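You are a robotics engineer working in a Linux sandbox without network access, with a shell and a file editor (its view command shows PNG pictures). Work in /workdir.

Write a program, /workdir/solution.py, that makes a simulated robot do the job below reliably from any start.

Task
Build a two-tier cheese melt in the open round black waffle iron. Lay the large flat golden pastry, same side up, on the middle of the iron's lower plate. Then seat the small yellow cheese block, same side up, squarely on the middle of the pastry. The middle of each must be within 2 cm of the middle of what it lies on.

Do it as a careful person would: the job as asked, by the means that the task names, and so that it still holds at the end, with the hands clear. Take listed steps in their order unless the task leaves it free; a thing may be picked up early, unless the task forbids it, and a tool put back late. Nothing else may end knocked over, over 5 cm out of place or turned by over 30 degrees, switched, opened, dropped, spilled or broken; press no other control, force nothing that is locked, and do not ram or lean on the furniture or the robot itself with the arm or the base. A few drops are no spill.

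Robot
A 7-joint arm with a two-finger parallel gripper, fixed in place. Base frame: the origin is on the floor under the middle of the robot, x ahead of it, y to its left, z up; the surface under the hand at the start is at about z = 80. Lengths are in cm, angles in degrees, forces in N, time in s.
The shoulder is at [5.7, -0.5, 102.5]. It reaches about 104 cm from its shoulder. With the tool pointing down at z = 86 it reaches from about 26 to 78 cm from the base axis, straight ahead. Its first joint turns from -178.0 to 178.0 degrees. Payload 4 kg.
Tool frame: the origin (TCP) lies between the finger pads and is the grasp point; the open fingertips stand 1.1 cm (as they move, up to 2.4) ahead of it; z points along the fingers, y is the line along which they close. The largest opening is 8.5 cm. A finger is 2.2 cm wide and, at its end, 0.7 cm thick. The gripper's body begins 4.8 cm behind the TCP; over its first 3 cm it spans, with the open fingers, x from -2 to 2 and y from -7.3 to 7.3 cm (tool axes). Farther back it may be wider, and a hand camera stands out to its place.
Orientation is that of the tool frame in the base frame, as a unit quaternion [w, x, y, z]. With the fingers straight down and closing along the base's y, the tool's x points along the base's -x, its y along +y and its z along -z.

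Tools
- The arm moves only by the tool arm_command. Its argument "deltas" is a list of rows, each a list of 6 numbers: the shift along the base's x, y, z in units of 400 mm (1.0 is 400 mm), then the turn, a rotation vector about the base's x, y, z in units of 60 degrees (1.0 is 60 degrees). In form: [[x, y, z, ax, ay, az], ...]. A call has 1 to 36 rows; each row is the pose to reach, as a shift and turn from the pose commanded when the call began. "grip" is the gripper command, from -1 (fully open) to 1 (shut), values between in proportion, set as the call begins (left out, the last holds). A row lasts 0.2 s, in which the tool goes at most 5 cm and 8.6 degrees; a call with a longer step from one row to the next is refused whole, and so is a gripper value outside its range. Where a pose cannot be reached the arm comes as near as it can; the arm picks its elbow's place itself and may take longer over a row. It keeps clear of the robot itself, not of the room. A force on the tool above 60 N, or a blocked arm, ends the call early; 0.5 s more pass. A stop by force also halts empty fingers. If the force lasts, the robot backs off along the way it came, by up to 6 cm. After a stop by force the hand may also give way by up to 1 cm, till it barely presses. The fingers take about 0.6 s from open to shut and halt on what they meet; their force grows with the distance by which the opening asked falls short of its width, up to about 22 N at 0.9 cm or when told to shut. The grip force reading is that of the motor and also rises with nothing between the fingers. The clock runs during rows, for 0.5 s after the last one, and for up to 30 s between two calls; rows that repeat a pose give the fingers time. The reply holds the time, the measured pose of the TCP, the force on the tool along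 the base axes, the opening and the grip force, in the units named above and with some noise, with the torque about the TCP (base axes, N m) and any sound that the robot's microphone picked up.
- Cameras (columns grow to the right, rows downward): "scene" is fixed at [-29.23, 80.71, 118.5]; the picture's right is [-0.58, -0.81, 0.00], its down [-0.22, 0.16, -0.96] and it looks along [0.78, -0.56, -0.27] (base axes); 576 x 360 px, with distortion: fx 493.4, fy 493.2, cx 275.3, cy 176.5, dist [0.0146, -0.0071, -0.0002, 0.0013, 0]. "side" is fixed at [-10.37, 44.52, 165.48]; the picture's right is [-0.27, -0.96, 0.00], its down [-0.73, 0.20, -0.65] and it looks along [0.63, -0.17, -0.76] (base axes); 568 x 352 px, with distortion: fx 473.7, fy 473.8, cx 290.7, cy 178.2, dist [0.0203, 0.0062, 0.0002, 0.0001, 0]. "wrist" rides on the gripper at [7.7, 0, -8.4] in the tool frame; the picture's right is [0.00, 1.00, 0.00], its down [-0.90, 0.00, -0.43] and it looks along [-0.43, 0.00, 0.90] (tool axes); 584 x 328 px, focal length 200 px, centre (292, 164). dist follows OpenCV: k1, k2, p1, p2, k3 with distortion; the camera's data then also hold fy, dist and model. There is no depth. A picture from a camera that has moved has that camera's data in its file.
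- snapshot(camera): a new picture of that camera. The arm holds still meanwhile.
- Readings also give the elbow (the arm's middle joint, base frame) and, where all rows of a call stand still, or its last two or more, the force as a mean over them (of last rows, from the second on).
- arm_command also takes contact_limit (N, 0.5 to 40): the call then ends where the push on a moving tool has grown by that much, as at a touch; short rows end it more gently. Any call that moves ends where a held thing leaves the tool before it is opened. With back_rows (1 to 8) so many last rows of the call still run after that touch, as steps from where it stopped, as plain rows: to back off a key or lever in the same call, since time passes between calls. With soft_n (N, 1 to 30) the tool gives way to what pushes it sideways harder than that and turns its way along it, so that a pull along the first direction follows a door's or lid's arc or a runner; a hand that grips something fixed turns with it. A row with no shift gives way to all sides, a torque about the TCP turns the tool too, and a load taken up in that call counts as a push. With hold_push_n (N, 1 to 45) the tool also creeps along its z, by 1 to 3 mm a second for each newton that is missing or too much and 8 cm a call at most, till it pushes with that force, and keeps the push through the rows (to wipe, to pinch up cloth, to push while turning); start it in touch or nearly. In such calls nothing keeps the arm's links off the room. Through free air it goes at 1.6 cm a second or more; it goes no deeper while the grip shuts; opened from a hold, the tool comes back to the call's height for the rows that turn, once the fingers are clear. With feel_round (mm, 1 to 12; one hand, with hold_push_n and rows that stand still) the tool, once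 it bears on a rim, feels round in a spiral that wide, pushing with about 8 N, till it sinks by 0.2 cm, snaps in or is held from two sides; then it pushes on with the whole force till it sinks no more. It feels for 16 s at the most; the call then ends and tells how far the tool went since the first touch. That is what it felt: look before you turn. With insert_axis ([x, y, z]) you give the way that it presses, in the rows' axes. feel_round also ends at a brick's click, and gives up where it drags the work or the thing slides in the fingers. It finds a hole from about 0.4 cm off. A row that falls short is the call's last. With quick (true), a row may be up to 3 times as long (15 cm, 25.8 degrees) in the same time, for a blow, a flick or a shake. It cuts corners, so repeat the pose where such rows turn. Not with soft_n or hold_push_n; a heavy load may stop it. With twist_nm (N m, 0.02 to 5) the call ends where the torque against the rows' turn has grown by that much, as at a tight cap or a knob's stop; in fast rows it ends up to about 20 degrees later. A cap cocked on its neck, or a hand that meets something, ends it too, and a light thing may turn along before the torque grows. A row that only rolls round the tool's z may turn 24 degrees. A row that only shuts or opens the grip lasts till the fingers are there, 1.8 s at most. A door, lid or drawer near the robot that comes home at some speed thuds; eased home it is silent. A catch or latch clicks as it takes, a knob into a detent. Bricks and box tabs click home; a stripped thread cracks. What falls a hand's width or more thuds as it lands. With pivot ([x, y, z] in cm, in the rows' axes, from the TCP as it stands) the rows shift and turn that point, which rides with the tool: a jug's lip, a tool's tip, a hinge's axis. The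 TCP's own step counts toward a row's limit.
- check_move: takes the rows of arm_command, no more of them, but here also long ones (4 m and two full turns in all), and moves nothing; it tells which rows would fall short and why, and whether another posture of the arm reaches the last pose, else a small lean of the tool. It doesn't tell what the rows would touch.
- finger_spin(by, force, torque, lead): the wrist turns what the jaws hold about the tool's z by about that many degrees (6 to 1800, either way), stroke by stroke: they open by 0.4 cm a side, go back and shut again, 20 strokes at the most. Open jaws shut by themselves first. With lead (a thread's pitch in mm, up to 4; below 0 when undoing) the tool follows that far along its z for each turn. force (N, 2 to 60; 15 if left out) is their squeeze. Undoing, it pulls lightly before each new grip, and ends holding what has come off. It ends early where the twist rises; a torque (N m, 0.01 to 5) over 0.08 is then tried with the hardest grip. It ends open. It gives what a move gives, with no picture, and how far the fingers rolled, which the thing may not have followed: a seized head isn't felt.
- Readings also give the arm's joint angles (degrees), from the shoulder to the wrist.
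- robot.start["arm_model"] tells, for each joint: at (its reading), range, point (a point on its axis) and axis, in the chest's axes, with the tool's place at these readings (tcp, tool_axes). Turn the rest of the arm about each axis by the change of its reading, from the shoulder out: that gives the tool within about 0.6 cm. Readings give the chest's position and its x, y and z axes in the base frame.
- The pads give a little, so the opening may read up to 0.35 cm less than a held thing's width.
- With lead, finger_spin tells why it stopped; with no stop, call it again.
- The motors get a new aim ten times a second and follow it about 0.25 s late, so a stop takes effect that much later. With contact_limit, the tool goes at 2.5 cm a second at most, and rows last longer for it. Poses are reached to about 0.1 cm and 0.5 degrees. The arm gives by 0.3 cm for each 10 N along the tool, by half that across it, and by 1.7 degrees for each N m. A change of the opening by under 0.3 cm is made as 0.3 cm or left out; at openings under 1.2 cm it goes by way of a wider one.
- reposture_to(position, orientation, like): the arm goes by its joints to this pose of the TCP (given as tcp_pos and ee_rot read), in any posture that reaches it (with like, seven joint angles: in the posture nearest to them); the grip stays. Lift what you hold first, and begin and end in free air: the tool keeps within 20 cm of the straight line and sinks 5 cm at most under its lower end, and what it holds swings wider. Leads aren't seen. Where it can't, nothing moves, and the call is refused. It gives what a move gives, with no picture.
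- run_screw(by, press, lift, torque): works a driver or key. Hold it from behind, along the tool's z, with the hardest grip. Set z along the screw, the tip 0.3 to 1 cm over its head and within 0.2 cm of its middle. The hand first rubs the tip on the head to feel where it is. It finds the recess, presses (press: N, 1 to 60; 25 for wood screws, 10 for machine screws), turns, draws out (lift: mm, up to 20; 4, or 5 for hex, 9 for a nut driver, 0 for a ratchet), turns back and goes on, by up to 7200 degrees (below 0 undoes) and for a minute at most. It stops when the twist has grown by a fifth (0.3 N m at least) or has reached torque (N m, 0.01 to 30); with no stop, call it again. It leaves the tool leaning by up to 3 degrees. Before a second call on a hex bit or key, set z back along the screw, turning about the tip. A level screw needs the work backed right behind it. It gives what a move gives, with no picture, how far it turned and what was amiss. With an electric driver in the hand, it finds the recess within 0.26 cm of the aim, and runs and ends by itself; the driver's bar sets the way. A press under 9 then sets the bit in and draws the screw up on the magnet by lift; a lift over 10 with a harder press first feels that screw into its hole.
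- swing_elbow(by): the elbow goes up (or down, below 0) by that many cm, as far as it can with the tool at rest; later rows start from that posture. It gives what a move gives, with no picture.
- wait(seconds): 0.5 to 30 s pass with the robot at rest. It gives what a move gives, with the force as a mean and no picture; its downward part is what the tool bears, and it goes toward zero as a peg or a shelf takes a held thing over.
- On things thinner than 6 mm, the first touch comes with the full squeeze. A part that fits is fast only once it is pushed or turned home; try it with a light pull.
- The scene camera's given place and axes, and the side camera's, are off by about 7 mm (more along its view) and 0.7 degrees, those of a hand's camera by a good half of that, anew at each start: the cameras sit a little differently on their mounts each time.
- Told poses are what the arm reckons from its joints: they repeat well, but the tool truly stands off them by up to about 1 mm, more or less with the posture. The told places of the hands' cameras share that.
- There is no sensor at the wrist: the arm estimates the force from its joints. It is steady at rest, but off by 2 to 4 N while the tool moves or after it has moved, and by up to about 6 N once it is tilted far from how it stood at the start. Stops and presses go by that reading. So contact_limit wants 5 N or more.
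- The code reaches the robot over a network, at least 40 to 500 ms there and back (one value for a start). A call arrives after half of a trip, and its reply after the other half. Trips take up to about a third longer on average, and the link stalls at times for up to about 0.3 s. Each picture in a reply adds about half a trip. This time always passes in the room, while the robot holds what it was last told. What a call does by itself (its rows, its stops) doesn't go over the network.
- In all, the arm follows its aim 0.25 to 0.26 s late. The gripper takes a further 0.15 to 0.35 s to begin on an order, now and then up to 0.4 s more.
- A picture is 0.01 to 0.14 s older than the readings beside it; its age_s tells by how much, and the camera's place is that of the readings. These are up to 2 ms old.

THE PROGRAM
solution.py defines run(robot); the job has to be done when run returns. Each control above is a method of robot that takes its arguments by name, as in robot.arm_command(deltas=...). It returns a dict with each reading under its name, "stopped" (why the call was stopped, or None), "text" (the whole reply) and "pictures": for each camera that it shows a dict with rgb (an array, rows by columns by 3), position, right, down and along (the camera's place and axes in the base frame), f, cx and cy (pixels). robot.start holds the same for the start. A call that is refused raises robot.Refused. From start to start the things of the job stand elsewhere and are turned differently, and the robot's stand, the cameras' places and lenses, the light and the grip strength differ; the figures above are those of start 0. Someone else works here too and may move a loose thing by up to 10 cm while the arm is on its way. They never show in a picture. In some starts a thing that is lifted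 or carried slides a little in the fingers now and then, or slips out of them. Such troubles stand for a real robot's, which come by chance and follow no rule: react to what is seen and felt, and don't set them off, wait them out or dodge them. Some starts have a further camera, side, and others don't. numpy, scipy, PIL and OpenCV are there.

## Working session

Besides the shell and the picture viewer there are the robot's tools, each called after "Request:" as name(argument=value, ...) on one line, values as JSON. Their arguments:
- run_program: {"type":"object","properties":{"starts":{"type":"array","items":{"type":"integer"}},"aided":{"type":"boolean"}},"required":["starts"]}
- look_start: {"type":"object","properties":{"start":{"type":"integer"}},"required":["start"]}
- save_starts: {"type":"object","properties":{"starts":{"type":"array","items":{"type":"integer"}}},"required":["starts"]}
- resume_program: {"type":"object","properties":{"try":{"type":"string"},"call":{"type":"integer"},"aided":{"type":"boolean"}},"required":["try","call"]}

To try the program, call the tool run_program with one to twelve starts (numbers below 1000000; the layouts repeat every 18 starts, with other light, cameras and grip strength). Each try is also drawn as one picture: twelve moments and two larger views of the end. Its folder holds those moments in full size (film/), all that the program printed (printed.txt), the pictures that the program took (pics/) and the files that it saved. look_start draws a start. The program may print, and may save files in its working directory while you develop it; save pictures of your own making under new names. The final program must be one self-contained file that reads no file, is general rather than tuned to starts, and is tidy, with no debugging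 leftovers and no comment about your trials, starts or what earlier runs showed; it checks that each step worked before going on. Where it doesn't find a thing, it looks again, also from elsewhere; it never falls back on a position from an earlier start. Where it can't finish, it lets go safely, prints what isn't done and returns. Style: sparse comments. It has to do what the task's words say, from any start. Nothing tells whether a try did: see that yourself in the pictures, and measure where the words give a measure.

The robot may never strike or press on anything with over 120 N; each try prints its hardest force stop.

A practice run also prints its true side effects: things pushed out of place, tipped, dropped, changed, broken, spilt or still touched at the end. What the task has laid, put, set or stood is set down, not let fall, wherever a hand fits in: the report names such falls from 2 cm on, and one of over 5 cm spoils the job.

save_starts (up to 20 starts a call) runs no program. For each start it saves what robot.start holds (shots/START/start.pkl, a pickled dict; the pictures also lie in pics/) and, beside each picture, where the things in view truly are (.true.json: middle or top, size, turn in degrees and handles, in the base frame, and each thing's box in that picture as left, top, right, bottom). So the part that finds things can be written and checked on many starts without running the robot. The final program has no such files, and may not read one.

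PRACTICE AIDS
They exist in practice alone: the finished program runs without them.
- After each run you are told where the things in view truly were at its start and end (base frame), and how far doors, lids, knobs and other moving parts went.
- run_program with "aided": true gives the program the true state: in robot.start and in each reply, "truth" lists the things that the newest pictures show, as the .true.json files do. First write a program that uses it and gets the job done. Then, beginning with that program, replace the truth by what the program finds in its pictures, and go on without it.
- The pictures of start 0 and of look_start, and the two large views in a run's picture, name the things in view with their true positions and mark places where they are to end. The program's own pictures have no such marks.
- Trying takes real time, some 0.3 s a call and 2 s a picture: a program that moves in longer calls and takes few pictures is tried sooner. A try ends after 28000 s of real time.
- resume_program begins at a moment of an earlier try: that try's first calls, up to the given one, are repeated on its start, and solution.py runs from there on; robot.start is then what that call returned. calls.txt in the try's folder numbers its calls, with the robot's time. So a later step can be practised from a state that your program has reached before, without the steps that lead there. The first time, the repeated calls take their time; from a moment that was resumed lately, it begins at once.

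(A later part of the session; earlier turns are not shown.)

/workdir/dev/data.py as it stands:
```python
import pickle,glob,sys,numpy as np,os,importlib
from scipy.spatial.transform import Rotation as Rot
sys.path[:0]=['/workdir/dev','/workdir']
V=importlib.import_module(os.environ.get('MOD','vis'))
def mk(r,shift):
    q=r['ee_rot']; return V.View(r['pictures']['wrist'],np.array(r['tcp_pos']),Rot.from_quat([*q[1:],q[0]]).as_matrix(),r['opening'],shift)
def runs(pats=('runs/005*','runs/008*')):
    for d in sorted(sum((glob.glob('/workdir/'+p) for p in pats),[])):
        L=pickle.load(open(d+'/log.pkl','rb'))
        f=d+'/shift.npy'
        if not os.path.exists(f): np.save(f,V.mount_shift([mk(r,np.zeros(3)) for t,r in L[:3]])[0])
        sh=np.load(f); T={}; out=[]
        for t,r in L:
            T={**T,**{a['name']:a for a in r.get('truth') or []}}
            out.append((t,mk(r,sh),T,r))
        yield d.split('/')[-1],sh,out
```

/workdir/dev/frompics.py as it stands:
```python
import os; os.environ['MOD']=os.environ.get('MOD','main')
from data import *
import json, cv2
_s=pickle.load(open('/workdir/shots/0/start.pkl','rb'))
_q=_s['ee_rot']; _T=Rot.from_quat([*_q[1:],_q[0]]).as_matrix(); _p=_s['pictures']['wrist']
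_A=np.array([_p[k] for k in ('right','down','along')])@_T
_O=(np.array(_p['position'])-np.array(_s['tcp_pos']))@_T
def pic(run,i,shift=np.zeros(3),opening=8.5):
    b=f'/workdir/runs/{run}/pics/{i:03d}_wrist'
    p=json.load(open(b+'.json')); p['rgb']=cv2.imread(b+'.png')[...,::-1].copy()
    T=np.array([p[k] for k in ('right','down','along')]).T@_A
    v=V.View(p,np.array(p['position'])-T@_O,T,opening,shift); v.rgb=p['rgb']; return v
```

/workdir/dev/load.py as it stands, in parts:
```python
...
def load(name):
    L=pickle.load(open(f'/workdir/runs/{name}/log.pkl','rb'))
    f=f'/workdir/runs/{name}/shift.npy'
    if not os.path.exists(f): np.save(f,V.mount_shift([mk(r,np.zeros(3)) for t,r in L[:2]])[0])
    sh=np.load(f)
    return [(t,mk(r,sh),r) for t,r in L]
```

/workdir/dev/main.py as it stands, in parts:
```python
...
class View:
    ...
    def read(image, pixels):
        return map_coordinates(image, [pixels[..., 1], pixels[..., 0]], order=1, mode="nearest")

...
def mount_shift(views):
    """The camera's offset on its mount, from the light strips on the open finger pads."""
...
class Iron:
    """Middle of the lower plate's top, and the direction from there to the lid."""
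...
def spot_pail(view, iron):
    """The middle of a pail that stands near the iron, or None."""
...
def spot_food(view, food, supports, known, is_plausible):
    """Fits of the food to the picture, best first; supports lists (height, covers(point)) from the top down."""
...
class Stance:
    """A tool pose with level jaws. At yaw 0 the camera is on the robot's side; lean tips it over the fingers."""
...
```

View /workdir/runs/058_start6004/film.png

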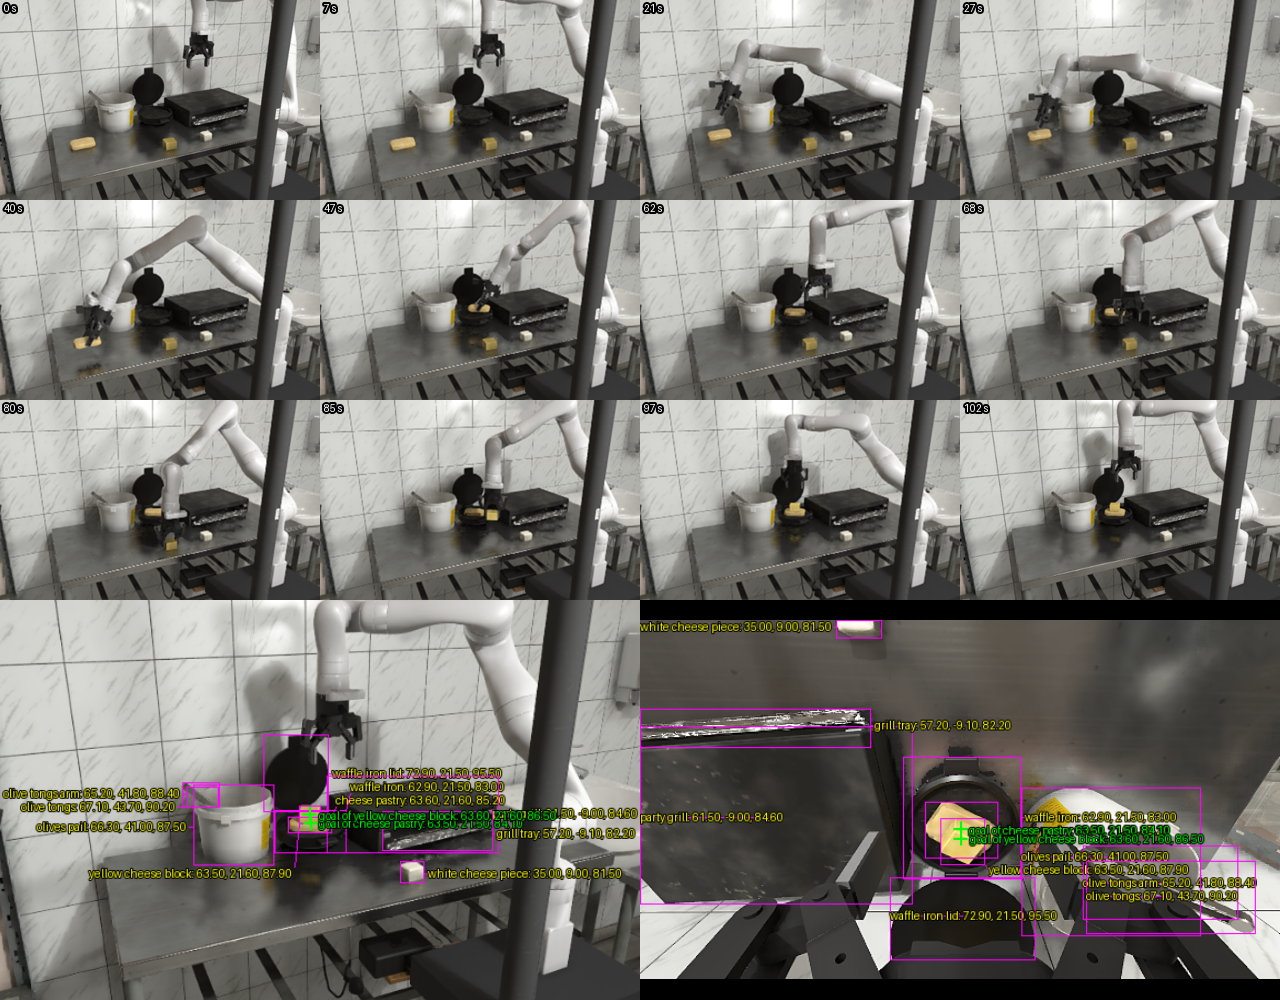

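View /workdir/runs/058_start6010/film.png

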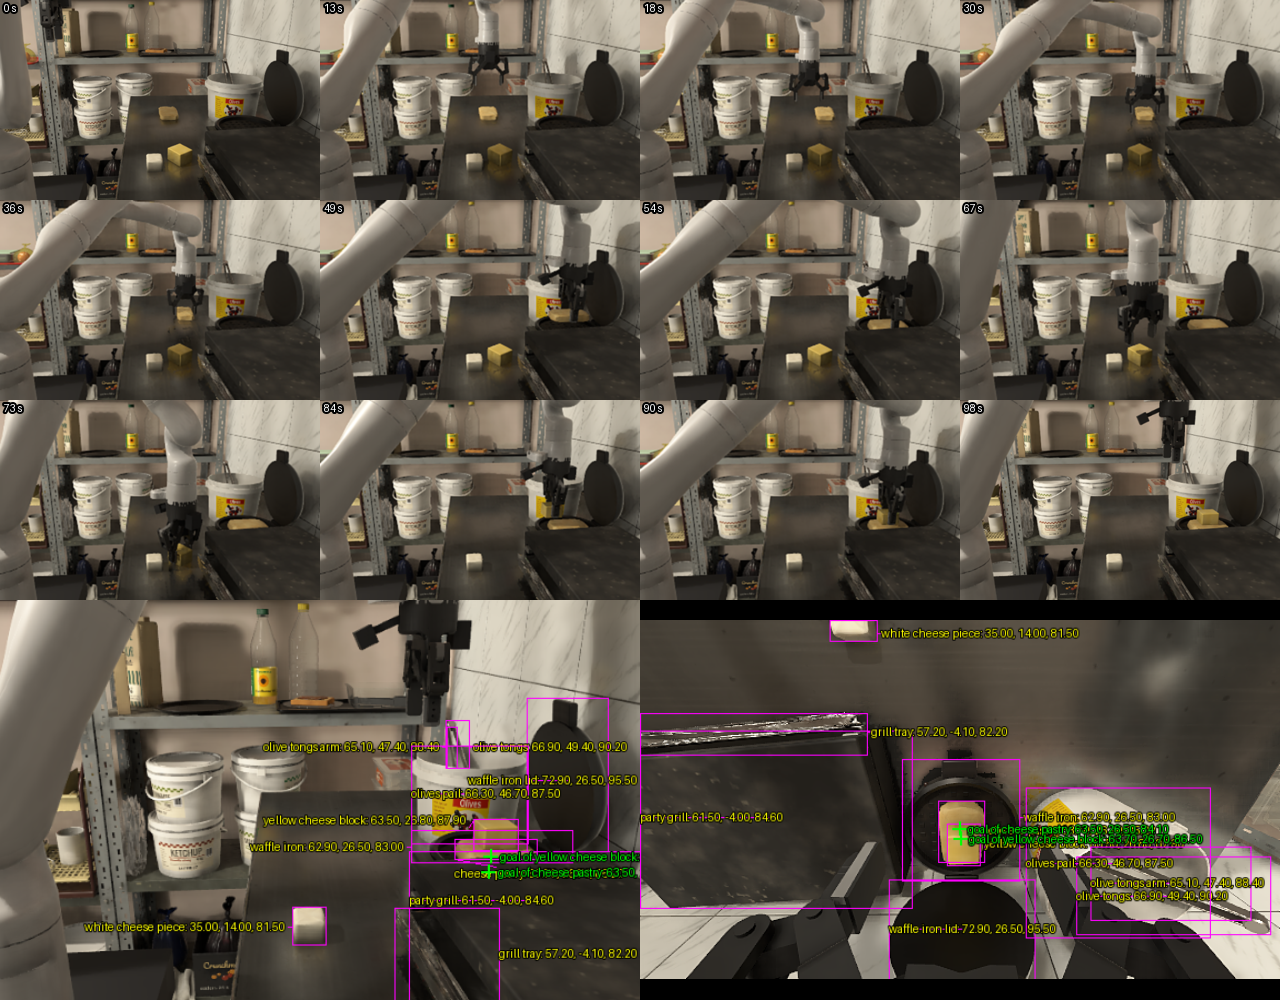

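```bash
cd /workdir && python3 - <<'E'
import json,glob,cv2,numpy as np
for s in (6004,6010):
    for t in json.load(open(f'shots/{s}/pics/000_scene.true.json'))['things']:
        if 'olive' in t['name'] or 'pastry' in t['name']: print(s,t['name'],t.get('centre'),t.get('box'))
    print(sorted(glob.glob(f'runs/058_start{s}/film/*')))
    print(open(f'runs/058_start{s}/calls.txt').read().replace('\n','; ')[:900])
E
cd dev && cat > q4.py <<'E'
from frompics import *
np.set_printoptions(precision=1,suppress=True)
for s,iron in ((6004,(63.5,21.5)),(6010,(63.5,26.5))):
    R=f'058_start{s}'; ids=sorted(int(f.split('/')[-1][:3]) for f in glob.glob(f'/workdir/runs/{R}/pics/*_wrist.png'))
    sh=V.mount_shift([pic(R,i) for i in ids[:2]])[0]; ims=[]
    for i in ids[1:13]:
        v=pic(R,i,sh); st=V.Stance(v.tcp,0)
        ps=V.spot_food(v,V.PASTRY,[(80,lambda q:True)],None,lambda p:True)
        print(s,i,v.tcp,'pail',V.spot_pail(v,V.Iron(np.array([*iron,84.1]),0)),'pastry',ps[0].centre if ps else None)
        im=v.rgb[...,::-1].copy(); cv2.putText(im,str(i),(5,20),0,.7,(0,0,255),2); ims.append(im)
    cv2.imwrite(f'/workdir/dev/{"a" if s==6004 else "b"}.png',np.vstack([np.hstack(ims[k:k+3]) for k in range(0,12,3)]))
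E
python3 q4.py
```

```text
6004 cheese pastry [52.2, 61.6, 81.1] [124, 247, 172, 271]
['runs/058_start6004/film/00_0s.png', 'runs/058_start6004/film/01_7s.png', 'runs/058_start6004/film/02_21s.png', 'runs/058_start6004/film/03_27s.png', 'runs/058_start6004/film/04_40s.png', 'runs/058_start6004/film/05_47s.png', 'runs/058_start6004/film/06_62s.png', 'runs/058_start6004/film/07_68s.png', 'runs/058_start6004/film/08_80s.png', 'runs/058_start6004/film/09_85s.png', 'runs/058_start6004/film/10_97s.png', 'runs/058_start6004/film/11_102s.png']
1 2.9 s arm_command; 2 3.0 s snapshot; 3 6.9 s arm_command; 4 8.0 s arm_command; 5 8.1 s snapshot; 6 14.2 s arm_command; 7 14.3 s snapshot; 8 15.6 s arm_command; 9 19.0 s arm_command; 10 19.1 s snapshot; 11 20.9 s arm_command; 12 21.0 s snapshot; 13 23.1 s arm_command; 14 26.5 s arm_command; 15 26.6 s snapshot; 16 29.6 s arm_command; 17 29.7 s snapshot; 18 31.4 s arm_command; 19 33.0 s arm_command; 20 34.2 s wait; 21 35.3 s wait; 22 36.3 s arm_command; 23 36.4 s snapshot; 24 37.5 s arm_command; 25 37.6 s snapshot; 26 39.8 s arm_command; 27 39.9 s snapshot; 28 43.4 s arm_command; 29 43.5 s snapshot; 30 44.6 s arm_command; 31 44.7 s snapshot; 32 46.6 s arm_command; 33 46.7 s snapshot; 34 47.9 s arm_command; 35 48.0 s snapshot; 36 49.0 s arm_command; 37 50.6 s arm_command; 38 53.0 s arm_command; 39 54.6 s arm_command; 40 56.4 s arm_command; 41 61.8 s arm_command; 42 63.6 s arm_command; 43 6
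6010 cheese pastry [43.0, 50.9, 81.1] [285, 192, 321, 217]
['runs/058_start6010/film/00_0s.png', 'runs/058_start6010/film/01_13s.png', 'runs/058_start6010/film/02_18s.png', 'runs/058_start6010/film/03_30s.png', 'runs/058_start6010/film/04_36s.png', 'runs/058_start6010/film/05_49s.png', 'runs/058_start6010/film/06_54s.png', 'runs/058_start6010/film/07_67s.png', 'runs/058_start6010/film/08_73s.png', 'runs/058_start6010/film/09_84s.png', 'runs/058_start6010/film/10_90s.png', 'runs/058_start6010/film/11_98s.png']
1 2.8 s arm_command; 2 2.9 s snapshot; 3 5.9 s arm_command; 4 7.1 s arm_command; 5 7.2 s snapshot; 6 12.7 s arm_command; 7 12.8 s snapshot; 8 15.0 s arm_command; 9 18.4 s arm_command; 10 18.5 s snapshot; 11 20.1 s arm_command; 12 20.1 s snapshot; 13 21.5 s arm_command; 14 23.8 s arm_command; 15 27.3 s arm_command; 16 27.4 s snapshot; 17 30.3 s arm_command; 18 30.4 s snapshot; 19 32.1 s arm_command; 20 33.7 s arm_command; 21 34.8 s wait; 22 35.9 s wait; 23 36.9 s arm_command; 24 37.0 s snapshot; 25 38.1 s arm_command; 26 38.3 s snapshot; 27 39.6 s arm_command; 28 39.7 s snapshot; 29 43.2 s arm_command; 30 43.3 s snapshot; 31 44.4 s arm_command; 32 44.5 s snapshot; 33 46.4 s arm_command; 34 46.5 s snapshot; 35 47.8 s arm_command; 36 47.9 s snapshot; 37 48.9 s arm_command; 38 50.5 s arm_command; 39 52.9 s arm_command; 40 54.5 s arm_command; 41 56.3 s arm_command; 42 57.1 s arm_command; 43 5
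6004 2 [ 33.  35. 116.] pail [66. 42. 80.] pastry [51.7 61.5 81.1]
6004 6 [ 52.5  21.9 106.9] pail [66.  41.8 80. ] pastry [52.  61.2 81.1]
6004 9 [51.8 61.2 93.4] pail None pastry [52.1 61.5 81.1]
6004 12 [52.1 61.3 87.3] pail None pastry [61.7 61.2 81.1]
6004 15 [60.7 60.3 93.3] pail None pastry [61.7 61.2 81.1]
6004 19 [61.6 61.1 87.2] pail None pastry [61.7 61.3 81.1]
6004 21 [61.6 61.1 82.2] pail None pastry [61.7 61.5 81.1]
6004 28 [61.7 61.1 83.8] pail None pastry [61.7 61.  81.1]
6004 30 [61.5 60.9 87.9] pail None pastry None
6004 33 [41.6 61.  88. ] pail None pastry None
6004 35 [41.5 21.6 87.9] pail None pastry None
6004 37 [44.6 21.7 90.1] pail None pastry None
6010 2 [ 32.9  35.1 116. ] pail [66. 47. 80.] pastry [42.8 51.2 81.1]
6010 6 [ 52.5  25.3 107. ] pail [66.2 47.2 80. ] pastry [43.  51.6 81.1]
6010 9 [42.9 51.2 93. ] pail None pastry [43.1 50.9 81.1]
6010 13 [43.1 50.9 86.9] pail None pastry [49.1 50.2 81.1]
6010 15 [49.  50.2 92.9] pail None pastry [49.2 50.  81.1]
6010 20 [49.2 50.  87. ] pail None pastry [49.1 50.1 81.1]
6010 23 [49.1 50.1 81.9] pail None pastry [49.1 50.1 81.1]
6010 30 [49.1 50.1 83.5] pail None pastry [49.1 49.7 81.1]
6010 32 [49.1 50.1 87.3] pail None pastry [49.  49.9 85.6]
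6010 34 [41.9 50.2 87.4] pail None pastry [42.  40.2 81.1]
6010 37 [41.5 27.4 87.2] pail None pastry [41.5 27.4 85.4]
6010 39 [44.5 27.2 89.6] pail None pastry None
```

View /workdir/dev/b.png

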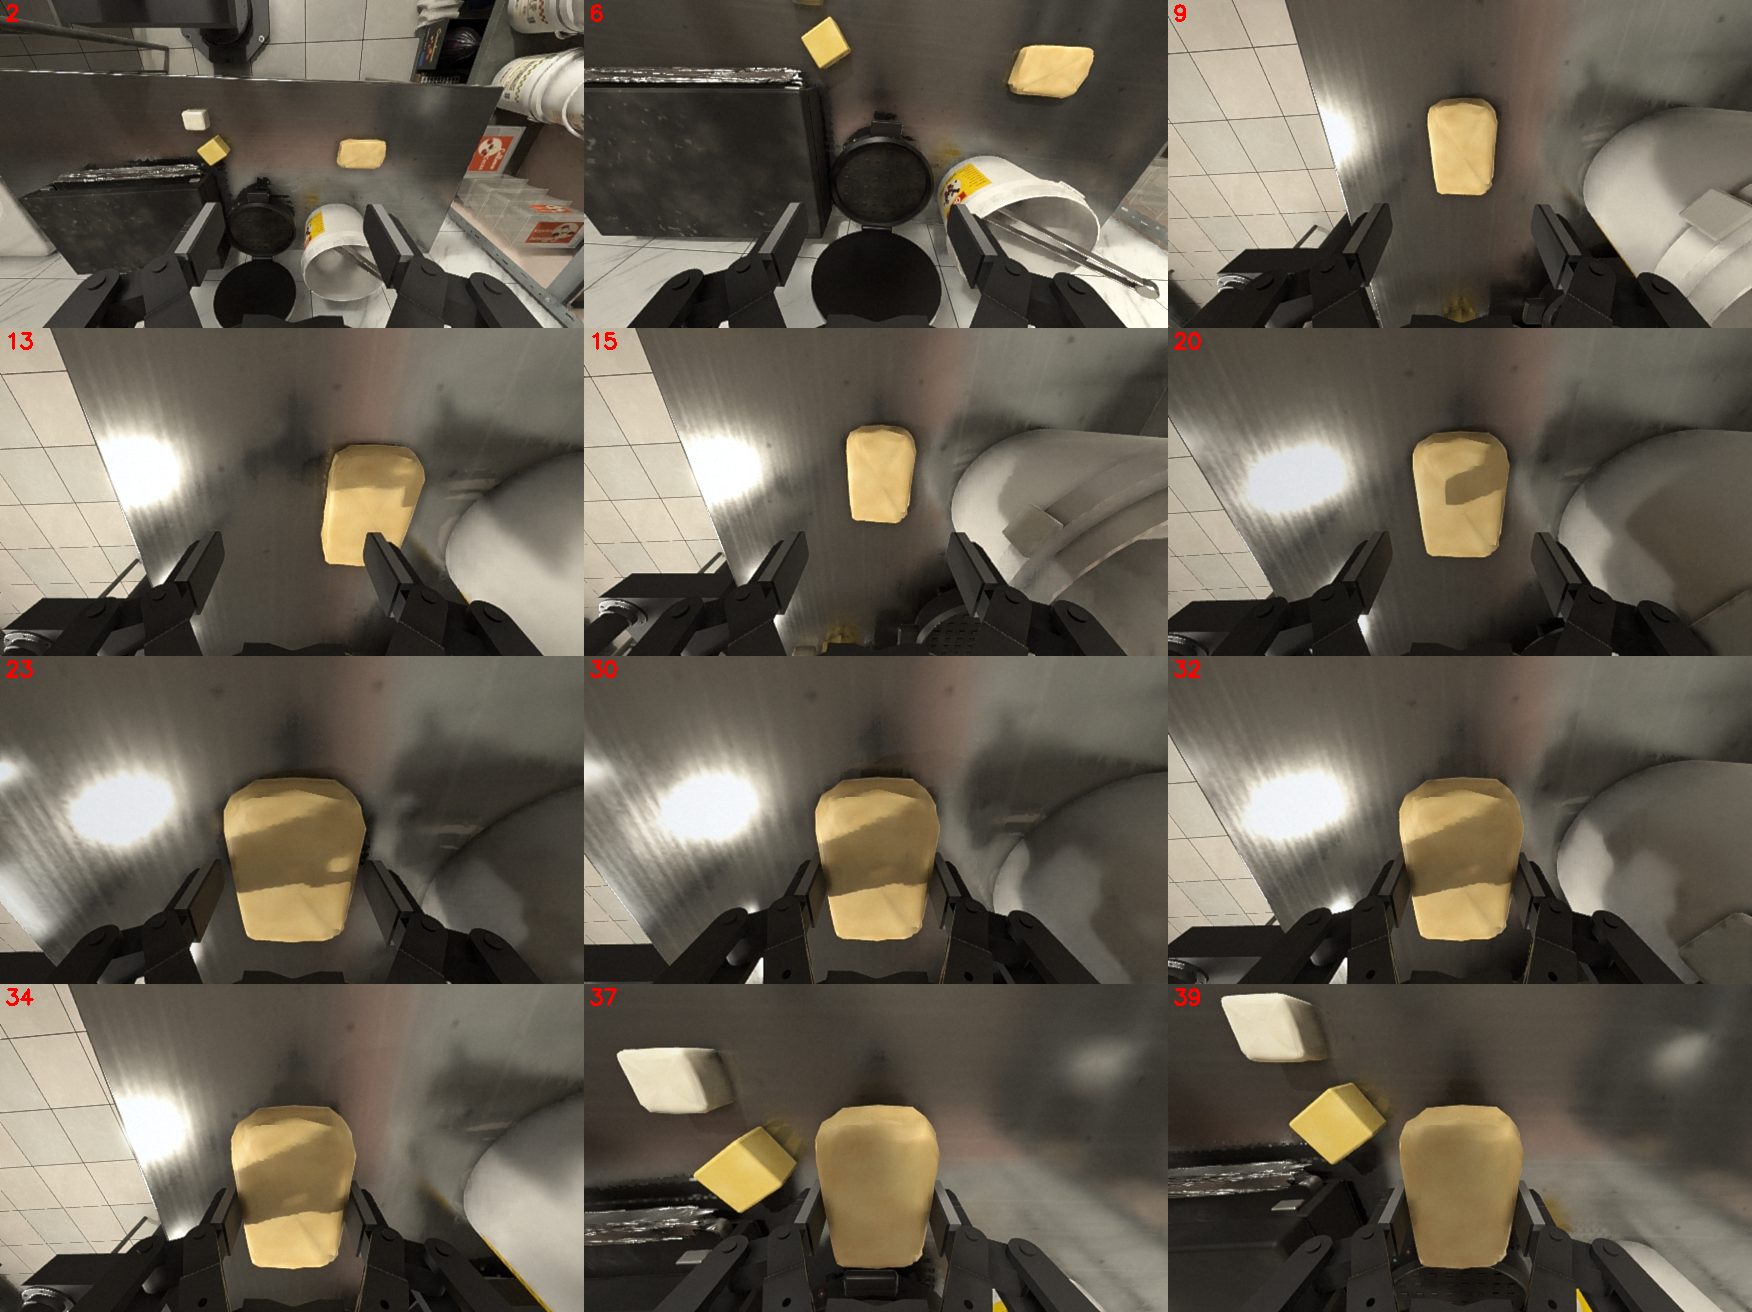

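```bash
cd /workdir && python3 - <<'E'
import glob,cv2,numpy as np
rows=[]
for s,box in ((6004,(110,110,290,270)),(6010,(280,70,460,230))):
    fs=sorted(glob.glob(f'runs/058_start{s}/film/*'))
    ims=[]
    for f in fs[:6]:
        im=cv2.imread(f); h,w=im.shape[:2]; im=cv2.resize(im,(576,360)) if w!=576 else im
        c=cv2.resize(im[box[1]:box[3],box[0]:box[2]],None,fx=1.7,fy=1.7,interpolation=cv2.INTER_CUBIC); cv2.putText(c,f.split('_')[-1],(4,16),0,.55,(0,0,255),2); ims.append(c)
    rows.append(np.hstack(ims))
    # track the pail's label in the fixed camera
    pts=[]
    for f in fs:
        im=cv2.imread(f); im=cv2.resize(im,(576,360)); hsv=cv2.cvtColor(im,cv2.COLOR_BGR2HSV)
        m=np.zeros((360,576),bool)
        x0,y0,x1,y1=(225,190,250,230) if s==6004 else (385,150,450,215)
        m[y0:y1,x0:x1]=True; m&=(hsv[...,1]>170)&(hsv[...,0]>15)&(hsv[...,0]<35)&(hsv[...,2]>60)
        ys,xs=np.nonzero(m); pts.append((f.split('_')[-1][:-4],len(xs),round(xs.mean(),1) if len(xs) else None))
    print(s,pts)
cv2.imwrite('dev/c.png',np.vstack(rows))
E
```

```text
6004 [('0s', 141, np.float64(236.3)), ('7s', 133, np.float64(236.2)), ('21s', 137, np.float64(236.4)), ('27s', 138, np.float64(236.4)), ('40s', 133, np.float64(238.5)), ('47s', 133, np.float64(238.6)), ('62s', 135, np.float64(238.6)), ('68s', 132, np.float64(238.5)), ('80s', 128, np.float64(238.5)), ('85s', 135, np.float64(238.6)), ('97s', 133, np.float64(238.6)), ('102s', 149, np.float64(238.5))]
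6010 [('0s', 887, np.float64(402.8)), ('13s', 847, np.float64(402.8)), ('18s', 846, np.float64(402.8)), ('30s', 861, np.float64(404.2)), ('36s', 861, np.float64(404.2)), ('49s', 785, np.float64(400.9)), ('54s', 765, np.float64(399.8)), ('67s', 865, np.float64(404.2)), ('73s', 864, np.float64(404.1)), ('84s', 522, np.float64(399.7)), ('90s', 782, np.float64(400.8)), ('98s', 866, np.float64(404.0))]
```

View /workdir/dev/c.png

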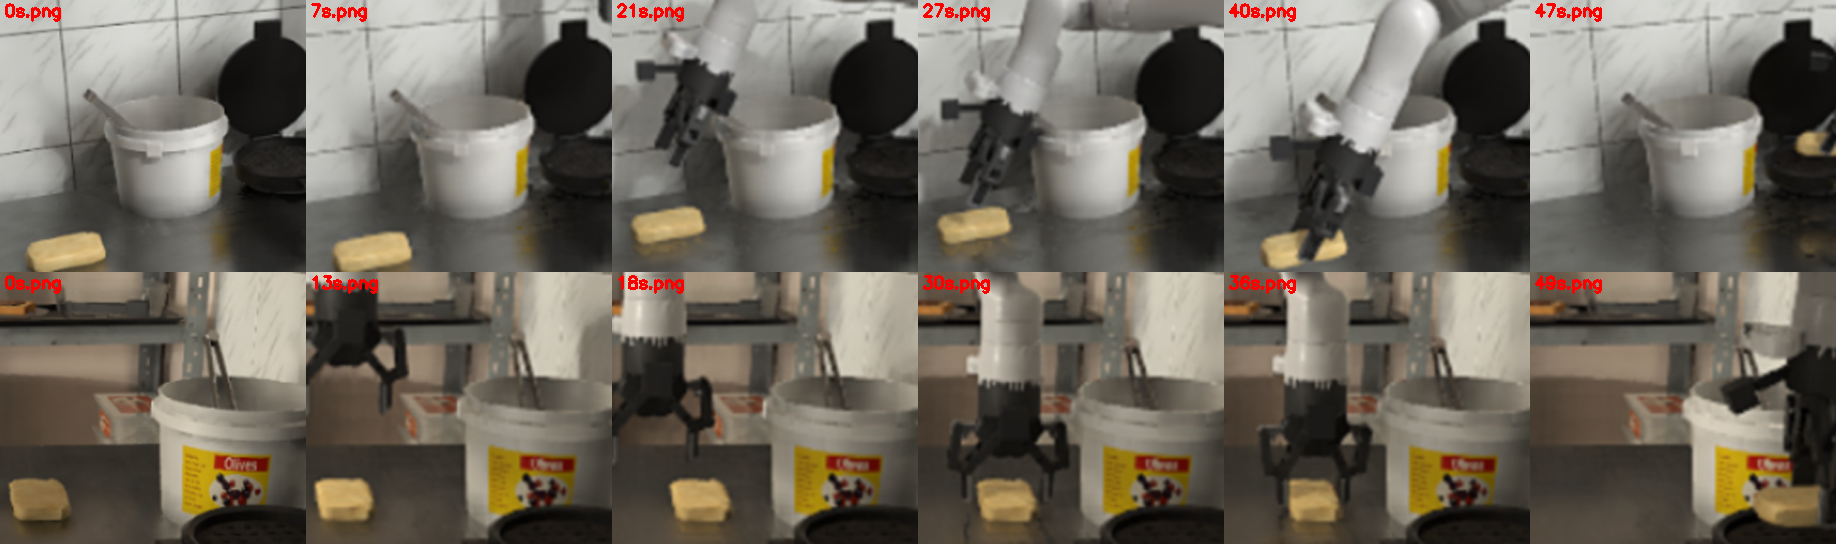

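Request:
run_program(starts=[6011,6012,6013,6014,6015,6016,6017,6018,6019,6020,6021,6022])

```text
start 6011: the program ran to its end; ended at 111 s after 76 calls; force stops 0; side effects: none; picture: runs/060_start6011/film.png
truly, at the start (base frame, cm): cheese pastry middle [37.9, 76.4, 81.1], turned -90.0 degrees; waffle iron plate top [63.5, 31.5, 84.1], turned -90.0 degrees; yellow cheese block middle [42.8, 37.6, 81.7], turned -147.0 degrees; white cheese piece middle [35.0, 19.0, 81.5], turned -90.0 degrees; waffle iron middle [62.8, 31.5, 83.0], turned -90.0 degrees; olive tongs arm middle [64.7, 53.5, 88.8], turned to -0.0 degrees (shut 0.0, open 7.0); waffle iron lid middle [72.9, 31.5, 95.5], turned to 84.0 degrees (shut 0.0, open 84.0); olives pail middle [66.0, 51.8, 87.5], turned -28.0 degrees
truly, at the end (base frame, cm): cheese pastry middle [63.7, 31.4, 85.2], turned -119.0 degrees; waffle iron plate top [63.5, 31.5, 84.1], turned -90.0 degrees; yellow cheese block middle [63.6, 31.4, 87.9], turned 150.0 degrees; waffle iron lid middle [72.9, 31.5, 95.5], turned to 84.0 degrees (shut 0.0, open 84.0); waffle iron middle [62.8, 31.5, 83.0], turned -90.0 degrees; olive tongs arm middle [64.7, 53.5, 88.8], turned to -0.0 degrees (shut 0.0, open 7.0); white cheese piece middle [35.0, 19.0, 81.5], turned -90.0 degrees; olives pail middle [66.0, 51.8, 87.5], turned -28.0 degrees; olive tongs middle [66.6, 55.4, 90.7], turned -85.0 degrees; party grill middle [61.5, 1.0, 84.6], turned -86.0 degrees; grill tray middle [57.2, 1.0, 82.2], slid to 0.0 (shut 0.0, open 19.0)
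truly, parts that move: olive tongs arm turns from 0 (shut) to 7 (open) degrees: -0 at the start, -0 to -0 on the way, -0 at the end; waffle iron lid turns from 0 (shut) to 84 (open) degrees: 84 at the start, 84 to 84 on the way, 84 at the end; grill tray slides from 0 (shut) to 190 (open) mm: 0 at the start, 0 to 0 on the way, 0 at the end; pail handle turns from 0 (shut) to 234 (open) degrees: -0 at the start, -0 to -0 on the way, -0 at the end
The pastry is in place.
The cheese block is in place.

start 6012: the program ran to its end; ended at 98 s after 70 calls; force stops 0; side effects: none; picture: runs/060_start6012/film.png
truly, at the start (base frame, cm): cheese pastry middle [42.9, 62.6, 81.1], turned -90.0 degrees; waffle iron plate top [58.5, 26.5, 84.1], turned -90.0 degrees; yellow cheese block middle [34.9, 22.7, 81.7], turned -2.0 degrees; white cheese piece middle [30.0, 14.0, 81.5], turned -90.0 degrees
truly, at the end (base frame, cm): cheese pastry middle [58.6, 26.4, 85.2], turned -120.0 degrees; waffle iron plate top [58.5, 26.5, 84.1], turned -90.0 degrees; yellow cheese block middle [58.5, 26.4, 87.9], turned -30.0 degrees; waffle iron lid middle [67.9, 26.5, 95.5], turned to 84.0 degrees (shut 0.0, open 84.0); waffle iron middle [57.9, 26.5, 83.0], turned -90.0 degrees; olive tongs arm middle [59.7, 48.5, 88.8], turned to -0.0 degrees (shut 0.0, open 7.0); olives pail middle [61.0, 46.8, 87.5], turned -28.0 degrees; white cheese piece middle [30.0, 14.0, 81.5], turned -90.0 degrees; olive tongs middle [61.6, 50.4, 90.7], turned -85.0 degrees; party grill middle [56.5, -4.0, 84.6], turned -86.0 degrees; grill tray middle [52.2, -4.1, 82.2], slid to 0.0 (shut 0.0, open 19.0)
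truly, parts that move: olive tongs arm turns from 0 (shut) to 7 (open) degrees: -0 at the start, -0 to -0 on the way, -0 at the end; waffle iron lid turns from 0 (shut) to 84 (open) degrees: 84 at the start, 84 to 84 on the way, 84 at the end; grill tray slides from 0 (shut) to 190 (open) mm: 0 at the start, 0 to 0 on the way, 0 at the end
The pastry is in place.
The cheese block is in place.

start 6013: the program ran to its end; ended at 123 s after 70 calls; force stops 0; side effects: none; picture: runs/060_start6013/film.png
truly, at the start (base frame, cm): cheese pastry middle [33.0, 70.9, 81.1], turned -90.0 degrees; waffle iron plate top [63.5, 26.5, 84.1], turned -90.0 degrees; yellow cheese block middle [36.6, 35.1, 81.7], turned 14.0 degrees; white cheese piece middle [35.0, 14.0, 81.5], turned -90.0 degrees; waffle iron middle [62.9, 26.5, 83.0], turned -90.0 degrees; olive tongs arm middle [64.7, 48.5, 88.8], turned to -0.0 degrees (shut 0.0, open 7.0)
truly, at the end (base frame, cm): cheese pastry middle [63.6, 26.1, 85.2], turned -120.0 degrees; waffle iron plate top [63.5, 26.5, 84.1], turned -90.0 degrees; yellow cheese block middle [63.3, 26.2, 87.9], turned -31.0 degrees; waffle iron lid middle [72.9, 26.5, 95.5], turned to 84.0 degrees (shut 0.0, open 84.0); waffle iron middle [62.9, 26.5, 83.0], turned -90.0 degrees; olive tongs arm middle [64.7, 48.5, 88.8], turned to -0.0 degrees (shut 0.0, open 7.0); olives pail middle [66.0, 46.8, 87.5], turned -28.0 degrees; white cheese piece middle [35.0, 14.0, 81.5], turned -90.0 degrees; olive tongs middle [66.6, 50.4, 90.7], turned -85.0 degrees; party grill middle [61.5, -4.0, 84.6], turned -86.0 degrees; grill tray middle [57.2, -4.1, 82.2], slid to 0.0 (shut 0.0, open 19.0)
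truly, parts that move: olive tongs arm turns from 0 (shut) to 7 (open) degrees: -0 at the start, -0 to -0 on the way, -0 at the end; waffle iron lid turns from 0 (shut) to 84 (open) degrees: 84 at the start, 84 to 84 on the way, 84 at the end; grill tray slides from 0 (shut) to 190 (open) mm: 0 at the start, 0 to 0 on the way, 0 at the end; pail handle turns from 0 (shut) to 234 (open) degrees: -0 at the start, -0 to -0 on the way, -0 at the end
The pastry is in place.
The cheese block is in place.

start 6014: the program ran to its end; ended at 92 s after 69 calls; force stops 0; side effects: none; picture: runs/060_start6014/film.png
truly, at the start (base frame, cm): cheese pastry middle [45.0, 49.3, 81.1], turned -90.0 degrees; waffle iron plate top [63.5, 26.5, 84.1], turned -90.0 degrees; yellow cheese block middle [32.9, 27.9, 81.7], turned -115.0 degrees; white cheese piece middle [35.0, 14.0, 81.5], turned -90.0 degrees; waffle iron middle [62.9, 26.5, 83.0], turned -90.0 degrees; party grill middle [61.5, -4.0, 84.6], turned -86.0 degrees; grill tray middle [57.2, -4.1, 82.2], slid to 0.0 (shut 0.0, open 19.0); waffle iron lid middle [72.9, 26.5, 95.5], turned to 84.0 degrees (shut 0.0, open 84.0)
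truly, at the end (base frame, cm): cheese pastry middle [63.7, 26.5, 85.2], turned 1.0 degrees; waffle iron plate top [63.5, 26.5, 84.1], turned -90.0 degrees; yellow cheese block middle [63.5, 26.6, 87.9], turned -88.0 degrees; waffle iron lid middle [72.9, 26.5, 95.5], turned to 84.0 degrees (shut 0.0, open 84.0); waffle iron middle [62.9, 26.5, 83.0], turned -90.0 degrees; olive tongs arm middle [64.7, 48.5, 88.8], turned to -0.0 degrees (shut 0.0, open 7.0); olives pail middle [66.0, 46.8, 87.5], turned -28.0 degrees; white cheese piece middle [35.0, 14.0, 81.5], turned -90.0 degrees; olive tongs middle [66.6, 50.4, 90.7], turned -85.0 degrees; party grill middle [61.5, -4.0, 84.6], turned -86.0 degrees; grill tray middle [57.2, -4.1, 82.2], slid to 0.0 (shut 0.0, open 19.0)
truly, parts that move: grill tray slides from 0 (shut) to 190 (open) mm: 0 at the start, 0 to 0 on the way, 0 at the end; waffle iron lid turns from 0 (shut) to 84 (open) degrees: 84 at the start, 84 to 84 on the way, 84 at the end; olive tongs arm turns from 0 (shut) to 7 (open) degrees: -0 at the start, -0 to -0 on the way, -0 at the end
The pastry is in place.
The cheese block is in place.

start 6015: the program ran to its end; ended at 251 s after 173 calls; force stops 0; side effects: cheese pastry was let fall 2 cm into its place; picture: runs/060_start6015/film.png
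truly, at the start (base frame, cm): cheese pastry middle [41.9, 60.5, 81.1], turned -90.0 degrees; waffle iron plate top [58.5, 31.5, 84.1], turned -90.0 degrees; yellow cheese block middle [37.3, 40.3, 81.7], turned -110.0 degrees; white cheese piece middle [30.0, 19.0, 81.5], turned -90.0 degrees; party grill middle [56.5, 1.0, 84.6], turned -86.0 degrees; grill tray middle [52.2, 0.9, 82.2], slid to 0.0 (shut 0.0, open 19.0); waffle iron lid middle [67.9, 31.5, 95.5], turned to 84.0 degrees (shut 0.0, open 84.0); waffle iron middle [57.9, 31.5, 83.0], turned -90.0 degrees; olive tongs arm middle [59.7, 53.5, 88.8], turned to -0.0 degrees (shut 0.0, open 7.0); olives pail middle [61.0, 51.8, 87.5], turned -28.0 degrees
truly, at the end (base frame, cm): cheese pastry middle [38.3, 46.0, 81.1], turned -10.0 degrees; waffle iron plate top [58.5, 31.5, 84.1], turned -90.0 degrees; yellow cheese block middle [38.9, 39.4, 81.7], turned -110.0 degrees; waffle iron lid middle [67.9, 31.5, 95.5], turned to 84.0 degrees (shut 0.0, open 84.0); waffle iron middle [57.9, 31.5, 83.0], turned -90.0 degrees; olive tongs arm middle [59.7, 53.5, 88.8], turned to -0.0 degrees (shut 0.0, open 7.0); white cheese piece middle [30.0, 19.0, 81.5], turned -90.0 degrees; olives pail middle [61.0, 51.8, 87.5], turned -28.0 degrees; olive tongs middle [61.6, 55.4, 90.7], turned -85.0 degrees; party grill middle [56.5, 1.0, 84.6], turned -86.0 degrees; grill tray middle [52.2, 0.9, 82.2], slid to 0.0 (shut 0.0, open 19.0)
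truly, parts that move: grill tray slides from 0 (shut) to 190 (open) mm: 0 at the start, 0 to 0 on the way, 0 at the end; waffle iron lid turns from 0 (shut) to 84 (open) degrees: 84 at the start, 84 to 84 on the way, 84 at the end; olive tongs arm turns from 0 (shut) to 7 (open) degrees: -0 at the start, -0 to -0 on the way, -0 at the end
Picking up again: the pastry slipped out of the fingers.
Stopped: the pastry could not be gripped.
The pastry is NOT in place.
The cheese block is NOT in place.

start 6016: the program ran to its end; ended at 122 s after 71 calls; force stops 0; side effects: none; picture: runs/060_start6016/film.png
truly, at the start (base frame, cm): cheese pastry middle [46.5, 38.7, 81.1], turned -90.0 degrees; waffle iron plate top [68.5, 21.5, 84.1], turned -90.0 degrees; yellow cheese block middle [37.7, 16.4, 81.7], turned -179.0 degrees
truly, at the end (base frame, cm): cheese pastry middle [68.6, 21.5, 85.2], turned -1.0 degrees; waffle iron plate top [68.5, 21.5, 84.1], turned -90.0 degrees; yellow cheese block middle [68.3, 21.7, 87.9], turned -91.0 degrees; waffle iron lid middle [77.9, 21.5, 95.5], turned to 84.0 degrees (shut 0.0, open 84.0); waffle iron middle [67.9, 21.5, 83.0], turned -90.0 degrees; olive tongs arm middle [69.7, 43.5, 88.8], turned to -0.0 degrees (shut 0.0, open 7.0); olives pail middle [71.0, 41.8, 87.5], turned -28.0 degrees; white cheese piece middle [40.0, 9.0, 81.5], turned -90.0 degrees; olive tongs middle [71.6, 45.4, 90.7], turned -85.0 degrees; party grill middle [66.5, -9.0, 84.6], turned -86.0 degrees; grill tray middle [62.2, -9.1, 82.2], slid to 0.0 (shut 0.0, open 19.0)
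truly, parts that move: waffle iron lid turns from 0 (shut) to 84 (open) degrees: 84 at the start, 84 to 84 on the way, 84 at the end; olive tongs arm turns from 0 (shut) to 7 (open) degrees: -0 at the start, -0 to -0 on the way, -0 at the end; grill tray slides from 0 (shut) to 190 (open) mm: 0 at the start, 0 to 0 on the way, 0 at the end
The pastry is in place.
The cheese block is in place.

start 6017: the program ran to its end; ended at 100 s after 72 calls; force stops 0; side effects: none; picture: runs/060_start6017/film.png
truly, at the start (base frame, cm): cheese pastry middle [37.8, 47.0, 81.1], turned -90.0 degrees; waffle iron plate top [63.5, 26.5, 84.1], turned -90.0 degrees; yellow cheese block middle [39.8, 29.6, 81.7], turned -129.0 degrees; white cheese piece middle [35.0, 14.0, 81.5], turned -90.0 degrees; party grill middle [61.5, -4.0, 84.6], turned -86.0 degrees; grill tray middle [57.2, -4.0, 82.2], slid to 0.0 (shut 0.0, open 19.0); waffle iron middle [62.8, 26.5, 83.0], turned -90.0 degrees; waffle iron lid middle [72.9, 26.5, 95.5], turned to 84.0 degrees (shut 0.0, open 84.0)
truly, at the end (base frame, cm): cheese pastry middle [63.6, 26.5, 85.2], turned 1.0 degrees; waffle iron plate top [63.5, 26.5, 84.1], turned -90.0 degrees; yellow cheese block middle [63.5, 26.5, 87.9], turned -89.0 degrees; waffle iron lid middle [72.9, 26.5, 95.5], turned to 84.0 degrees (shut 0.0, open 84.0); waffle iron middle [62.8, 26.5, 83.0], turned -90.0 degrees; olive tongs arm middle [64.7, 48.5, 88.8], turned to -0.0 degrees (shut 0.0, open 7.0); olives pail middle [66.0, 46.8, 87.5], turned -28.0 degrees; white cheese piece middle [35.0, 14.0, 81.5], turned -90.0 degrees; olive tongs middle [66.6, 50.4, 90.7], turned -85.0 degrees; party grill middle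 [61.5, -4.0, 84.6], turned -86.0 degrees; grill tray middle [57.2, -4.0, 82.2], slid to 0.0 (shut 0.0, open 19.0)
truly, parts that move: grill tray slides from 0 (shut) to 190 (open) mm: 0 at the start, 0 to 0 on the way, 0 at the end; waffle iron lid turns from 0 (shut) to 84 (open) degrees: 84 at the start, 84 to 84 on the way, 84 at the end; olive tongs arm turns from 0 (shut) to 7 (open) degrees: -0 at the start, -0 to -0 on the way, -0 at the end
The pastry is in place.
The cheese block is in place.

start 6018: the program ran to its end; ended at 95 s after 72 calls; force stops 0; side effects: none; picture: runs/060_start6018/film.png
truly, at the start (base frame, cm): cheese pastry middle [44.7, 69.2, 81.1], turned -90.0 degrees; waffle iron plate top [63.5, 26.5, 84.1], turned -90.0 degrees; yellow cheese block middle [35.1, 39.7, 81.7], turned 152.0 degrees; white cheese piece middle [35.0, 14.0, 81.5], turned -90.0 degrees
truly, at the end (base frame, cm): cheese pastry middle [63.4, 26.3, 85.2], turned -119.0 degrees; waffle iron plate top [63.5, 26.5, 84.1], turned -90.0 degrees; yellow cheese block middle [63.3, 26.3, 87.9], turned 150.0 degrees; waffle iron lid middle [72.9, 26.5, 95.5], turned to 84.0 degrees (shut 0.0, open 84.0); waffle iron middle [62.8, 26.5, 83.0], turned -90.0 degrees; olive tongs arm middle [64.7, 48.5, 88.8], turned to -0.0 degrees (shut 0.0, open 7.0); olives pail middle [66.0, 46.8, 87.5], turned -28.0 degrees; white cheese piece middle [35.0, 14.0, 81.5], turned -90.0 degrees; olive tongs middle [66.6, 50.4, 90.7], turned -85.0 degrees; party grill middle [61.5, -4.0, 84.6], turned -86.0 degrees; grill tray middle [57.2, -4.0, 82.2], slid to 0.0 (shut 0.0, open 19.0)
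truly, parts that move: olive tongs arm turns from 0 (shut) to 7 (open) degrees: -0 at the start, -0 to -0 on the way, -0 at the end; waffle iron lid turns from 0 (shut) to 84 (open) degrees: 84 at the start, 84 to 84 on the way, 84 at the end; grill tray slides from 0 (shut) to 190 (open) mm: 0 at the start, 0 to 0 on the way, 0 at the end; pail handle turns from 0 (shut) to 234 (open) degrees: -0 at the start, -0 to -0 on the way, -0 at the end
The pastry is in place.
The cheese block is in place.

start 6019: the program ran to its end; ended at 90 s after 74 calls; force stops 0; side effects: none; picture: runs/060_start6019/film.png
truly, at the start (base frame, cm): cheese pastry middle [37.9, 45.1, 81.1], turned -90.0 degrees; waffle iron plate top [58.5, 21.5, 84.1], turned -90.0 degrees; yellow cheese block middle [26.1, 25.8, 81.7], turned -138.0 degrees
truly, at the end (base frame, cm): cheese pastry middle [58.6, 21.7, 85.2], turned 0.0 degrees; waffle iron plate top [58.5, 21.5, 84.1], turned -90.0 degrees; yellow cheese block middle [58.4, 21.8, 87.9], turned -179.0 degrees; waffle iron lid middle [67.9, 21.5, 95.5], turned to 84.0 degrees (shut 0.0, open 84.0); waffle iron middle [57.9, 21.5, 83.0], turned -90.0 degrees; olive tongs arm middle [59.7, 43.5, 88.8], turned to -0.0 degrees (shut 0.0, open 7.0); olives pail middle [61.0, 41.8, 87.5], turned -28.0 degrees; white cheese piece middle [30.0, 9.0, 81.5], turned -90.0 degrees; olive tongs middle [61.6, 45.4, 90.7], turned -85.0 degrees; party grill middle [56.5, -9.0, 84.6], turned -86.0 degrees; grill tray middle [52.2, -9.1, 82.2], slid to 0.0 (shut 0.0, open 19.0)
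truly, parts that move: olive tongs arm turns from 0 (shut) to 7 (open) degrees: -0 at the start, -0 to -0 on the way, -0 at the end; waffle iron lid turns from 0 (shut) to 84 (open) degrees: 84 at the start, 84 to 84 on the way, 84 at the end; grill tray slides from 0 (shut) to 190 (open) mm: 0 at the start, 0 to 0 on the way, 0 at the end
The pastry is in place.
The cheese block is in place.

start 6020: the program ran to its end; ended at 100 s after 78 calls; force stops 0; side effects: none; picture: runs/060_start6020/film.png
truly, at the start (base frame, cm): cheese pastry middle [40.4, 61.1, 81.1], turned -90.0 degrees; waffle iron plate top [63.5, 26.5, 84.1], turned -90.0 degrees; yellow cheese block middle [40.4, 21.6, 81.7], turned -144.0 degrees; white cheese piece middle [35.0, 14.0, 81.5], turned -90.0 degrees
truly, at the end (base frame, cm): cheese pastry middle [63.7, 26.6, 85.2], turned 1.0 degrees; waffle iron plate top [63.5, 26.5, 84.1], turned -90.0 degrees; yellow cheese block middle [63.5, 26.6, 87.9], turned -88.0 degrees; waffle iron lid middle [72.9, 26.5, 95.5], turned to 84.0 degrees (shut 0.0, open 84.0); waffle iron middle [62.9, 26.5, 83.0], turned -90.0 degrees; olive tongs arm middle [64.7, 48.5, 88.8], turned to -0.0 degrees (shut 0.0, open 7.0); olives pail middle [66.0, 46.8, 87.5], turned -28.0 degrees; white cheese piece middle [35.0, 14.0, 81.5], turned -90.0 degrees; olive tongs middle [66.6, 50.4, 90.7], turned -85.0 degrees; party grill middle [61.5, -4.0, 84.6], turned -86.0 degrees; grill tray middle [57.2, -4.1, 82.2], slid to 0.0 (shut 0.0, open 19.0)
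truly, parts that move: olive tongs arm turns from 0 (shut) to 7 (open) degrees: -0 at the start, -0 to -0 on the way, -0 at the end; waffle iron lid turns from 0 (shut) to 84 (open) degrees: 84 at the start, 84 to 84 on the way, 84 at the end; grill tray slides from 0 (shut) to 190 (open) mm: 0 at the start, 0 to 0 on the way, 0 at the end
The pastry is in place.
The cheese block is in place.

start 6021: the program ran to its end; ended at 94 s after 68 calls; force stops 0; side effects: none; picture: runs/060_start6021/film.png
truly, at the start (base frame, cm): cheese pastry middle [36.8, 72.6, 81.1], turned -90.0 degrees; waffle iron plate top [63.5, 26.5, 84.1], turned -90.0 degrees; yellow cheese block middle [34.7, 33.6, 81.7], turned -127.0 degrees
truly, at the end (base frame, cm): cheese pastry middle [63.6, 26.4, 85.2], turned -119.0 degrees; waffle iron plate top [63.5, 26.5, 84.1], turned -90.0 degrees; yellow cheese block middle [63.4, 26.3, 87.9], turned -120.0 degrees; waffle iron lid middle [72.9, 26.5, 95.5], turned to 84.0 degrees (shut 0.0, open 84.0); waffle iron middle [62.9, 26.5, 83.0], turned -90.0 degrees; olive tongs arm middle [64.7, 48.5, 88.8], turned to -0.0 degrees (shut 0.0, open 7.0); white cheese piece middle [35.0, 14.0, 81.5], turned -90.0 degrees; olives pail middle [66.0, 46.8, 87.5], turned -28.0 degrees; olive tongs middle [66.6, 50.4, 90.7], turned -85.0 degrees; party grill middle [61.5, -4.0, 84.6], turned -86.0 degrees; grill tray middle [57.2, -4.1, 82.2], slid to 0.0 (shut 0.0, open 19.0)
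truly, parts that move: olive tongs arm turns from 0 (shut) to 7 (open) degrees: -0 at the start, -0 to -0 on the way, -0 at the end; waffle iron lid turns from 0 (shut) to 84 (open) degrees: 84 at the start, 84 to 84 on the way, 84 at the end; grill tray slides from 0 (shut) to 190 (open) mm: 0 at the start, 0 to 0 on the way, 0 at the end; pail handle turns from 0 (shut) to 234 (open) degrees: -0 at the start, -0 to -0 on the way, -0 at the end
The pastry is in place.
The cheese block is in place.

start 6022: the program ran to its end; ended at 87 s after 70 calls; force stops 0; side effects: none; picture: runs/060_start6022/film.png
truly, at the start (base frame, cm): cheese pastry middle [52.2, 61.6, 81.1], turned -90.0 degrees; waffle iron plate top [63.5, 21.5, 84.1], turned -90.0 degrees; yellow cheese block middle [34.4, 28.0, 81.7], turned -97.0 degrees
truly, at the end (base frame, cm): cheese pastry middle [63.5, 21.5, 85.2], turned -120.0 degrees; waffle iron plate top [63.5, 21.5, 84.1], turned -90.0 degrees; yellow cheese block middle [63.3, 21.6, 87.9], turned -121.0 degrees; waffle iron lid middle [72.9, 21.5, 95.5], turned to 84.0 degrees (shut 0.0, open 84.0); waffle iron middle [62.9, 21.5, 83.0], turned -90.0 degrees; olive tongs arm middle [64.7, 43.5, 88.8], turned to -0.0 degrees (shut 0.0, open 7.0); olives pail middle [66.0, 41.8, 87.5], turned -28.0 degrees; white cheese piece middle [35.0, 9.0, 81.5], turned -90.0 degrees; olive tongs middle [66.6, 45.4, 90.7], turned -85.0 degrees; party grill middle [61.5, -9.0, 84.6], turned -86.0 degrees; grill tray middle [57.2, -9.1, 82.2], slid to 0.0 (shut 0.0, open 19.0)
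truly, parts that move: olive tongs arm turns from 0 (shut) to 7 (open) degrees: -0 at the start, -0 to -0 on the way, -0 at the end; waffle iron lid turns from 0 (shut) to 84 (open) degrees: 84 at the start, 84 to 84 on the way, 84 at the end; grill tray slides from 0 (shut) to 190 (open) mm: 0 at the start, 0 to 0 on the way, 0 at the end; tongs arm turns from 0 (shut) to 15 (open) degrees: -0 at the start, -0 to -0 on the way, -0 at the end; pail handle turns from 0 (shut) to 234 (open) degrees: -0 at the start, -0 to -0 on the way, -0 at the end
The pastry is in place.
The cheese block is in place.
```

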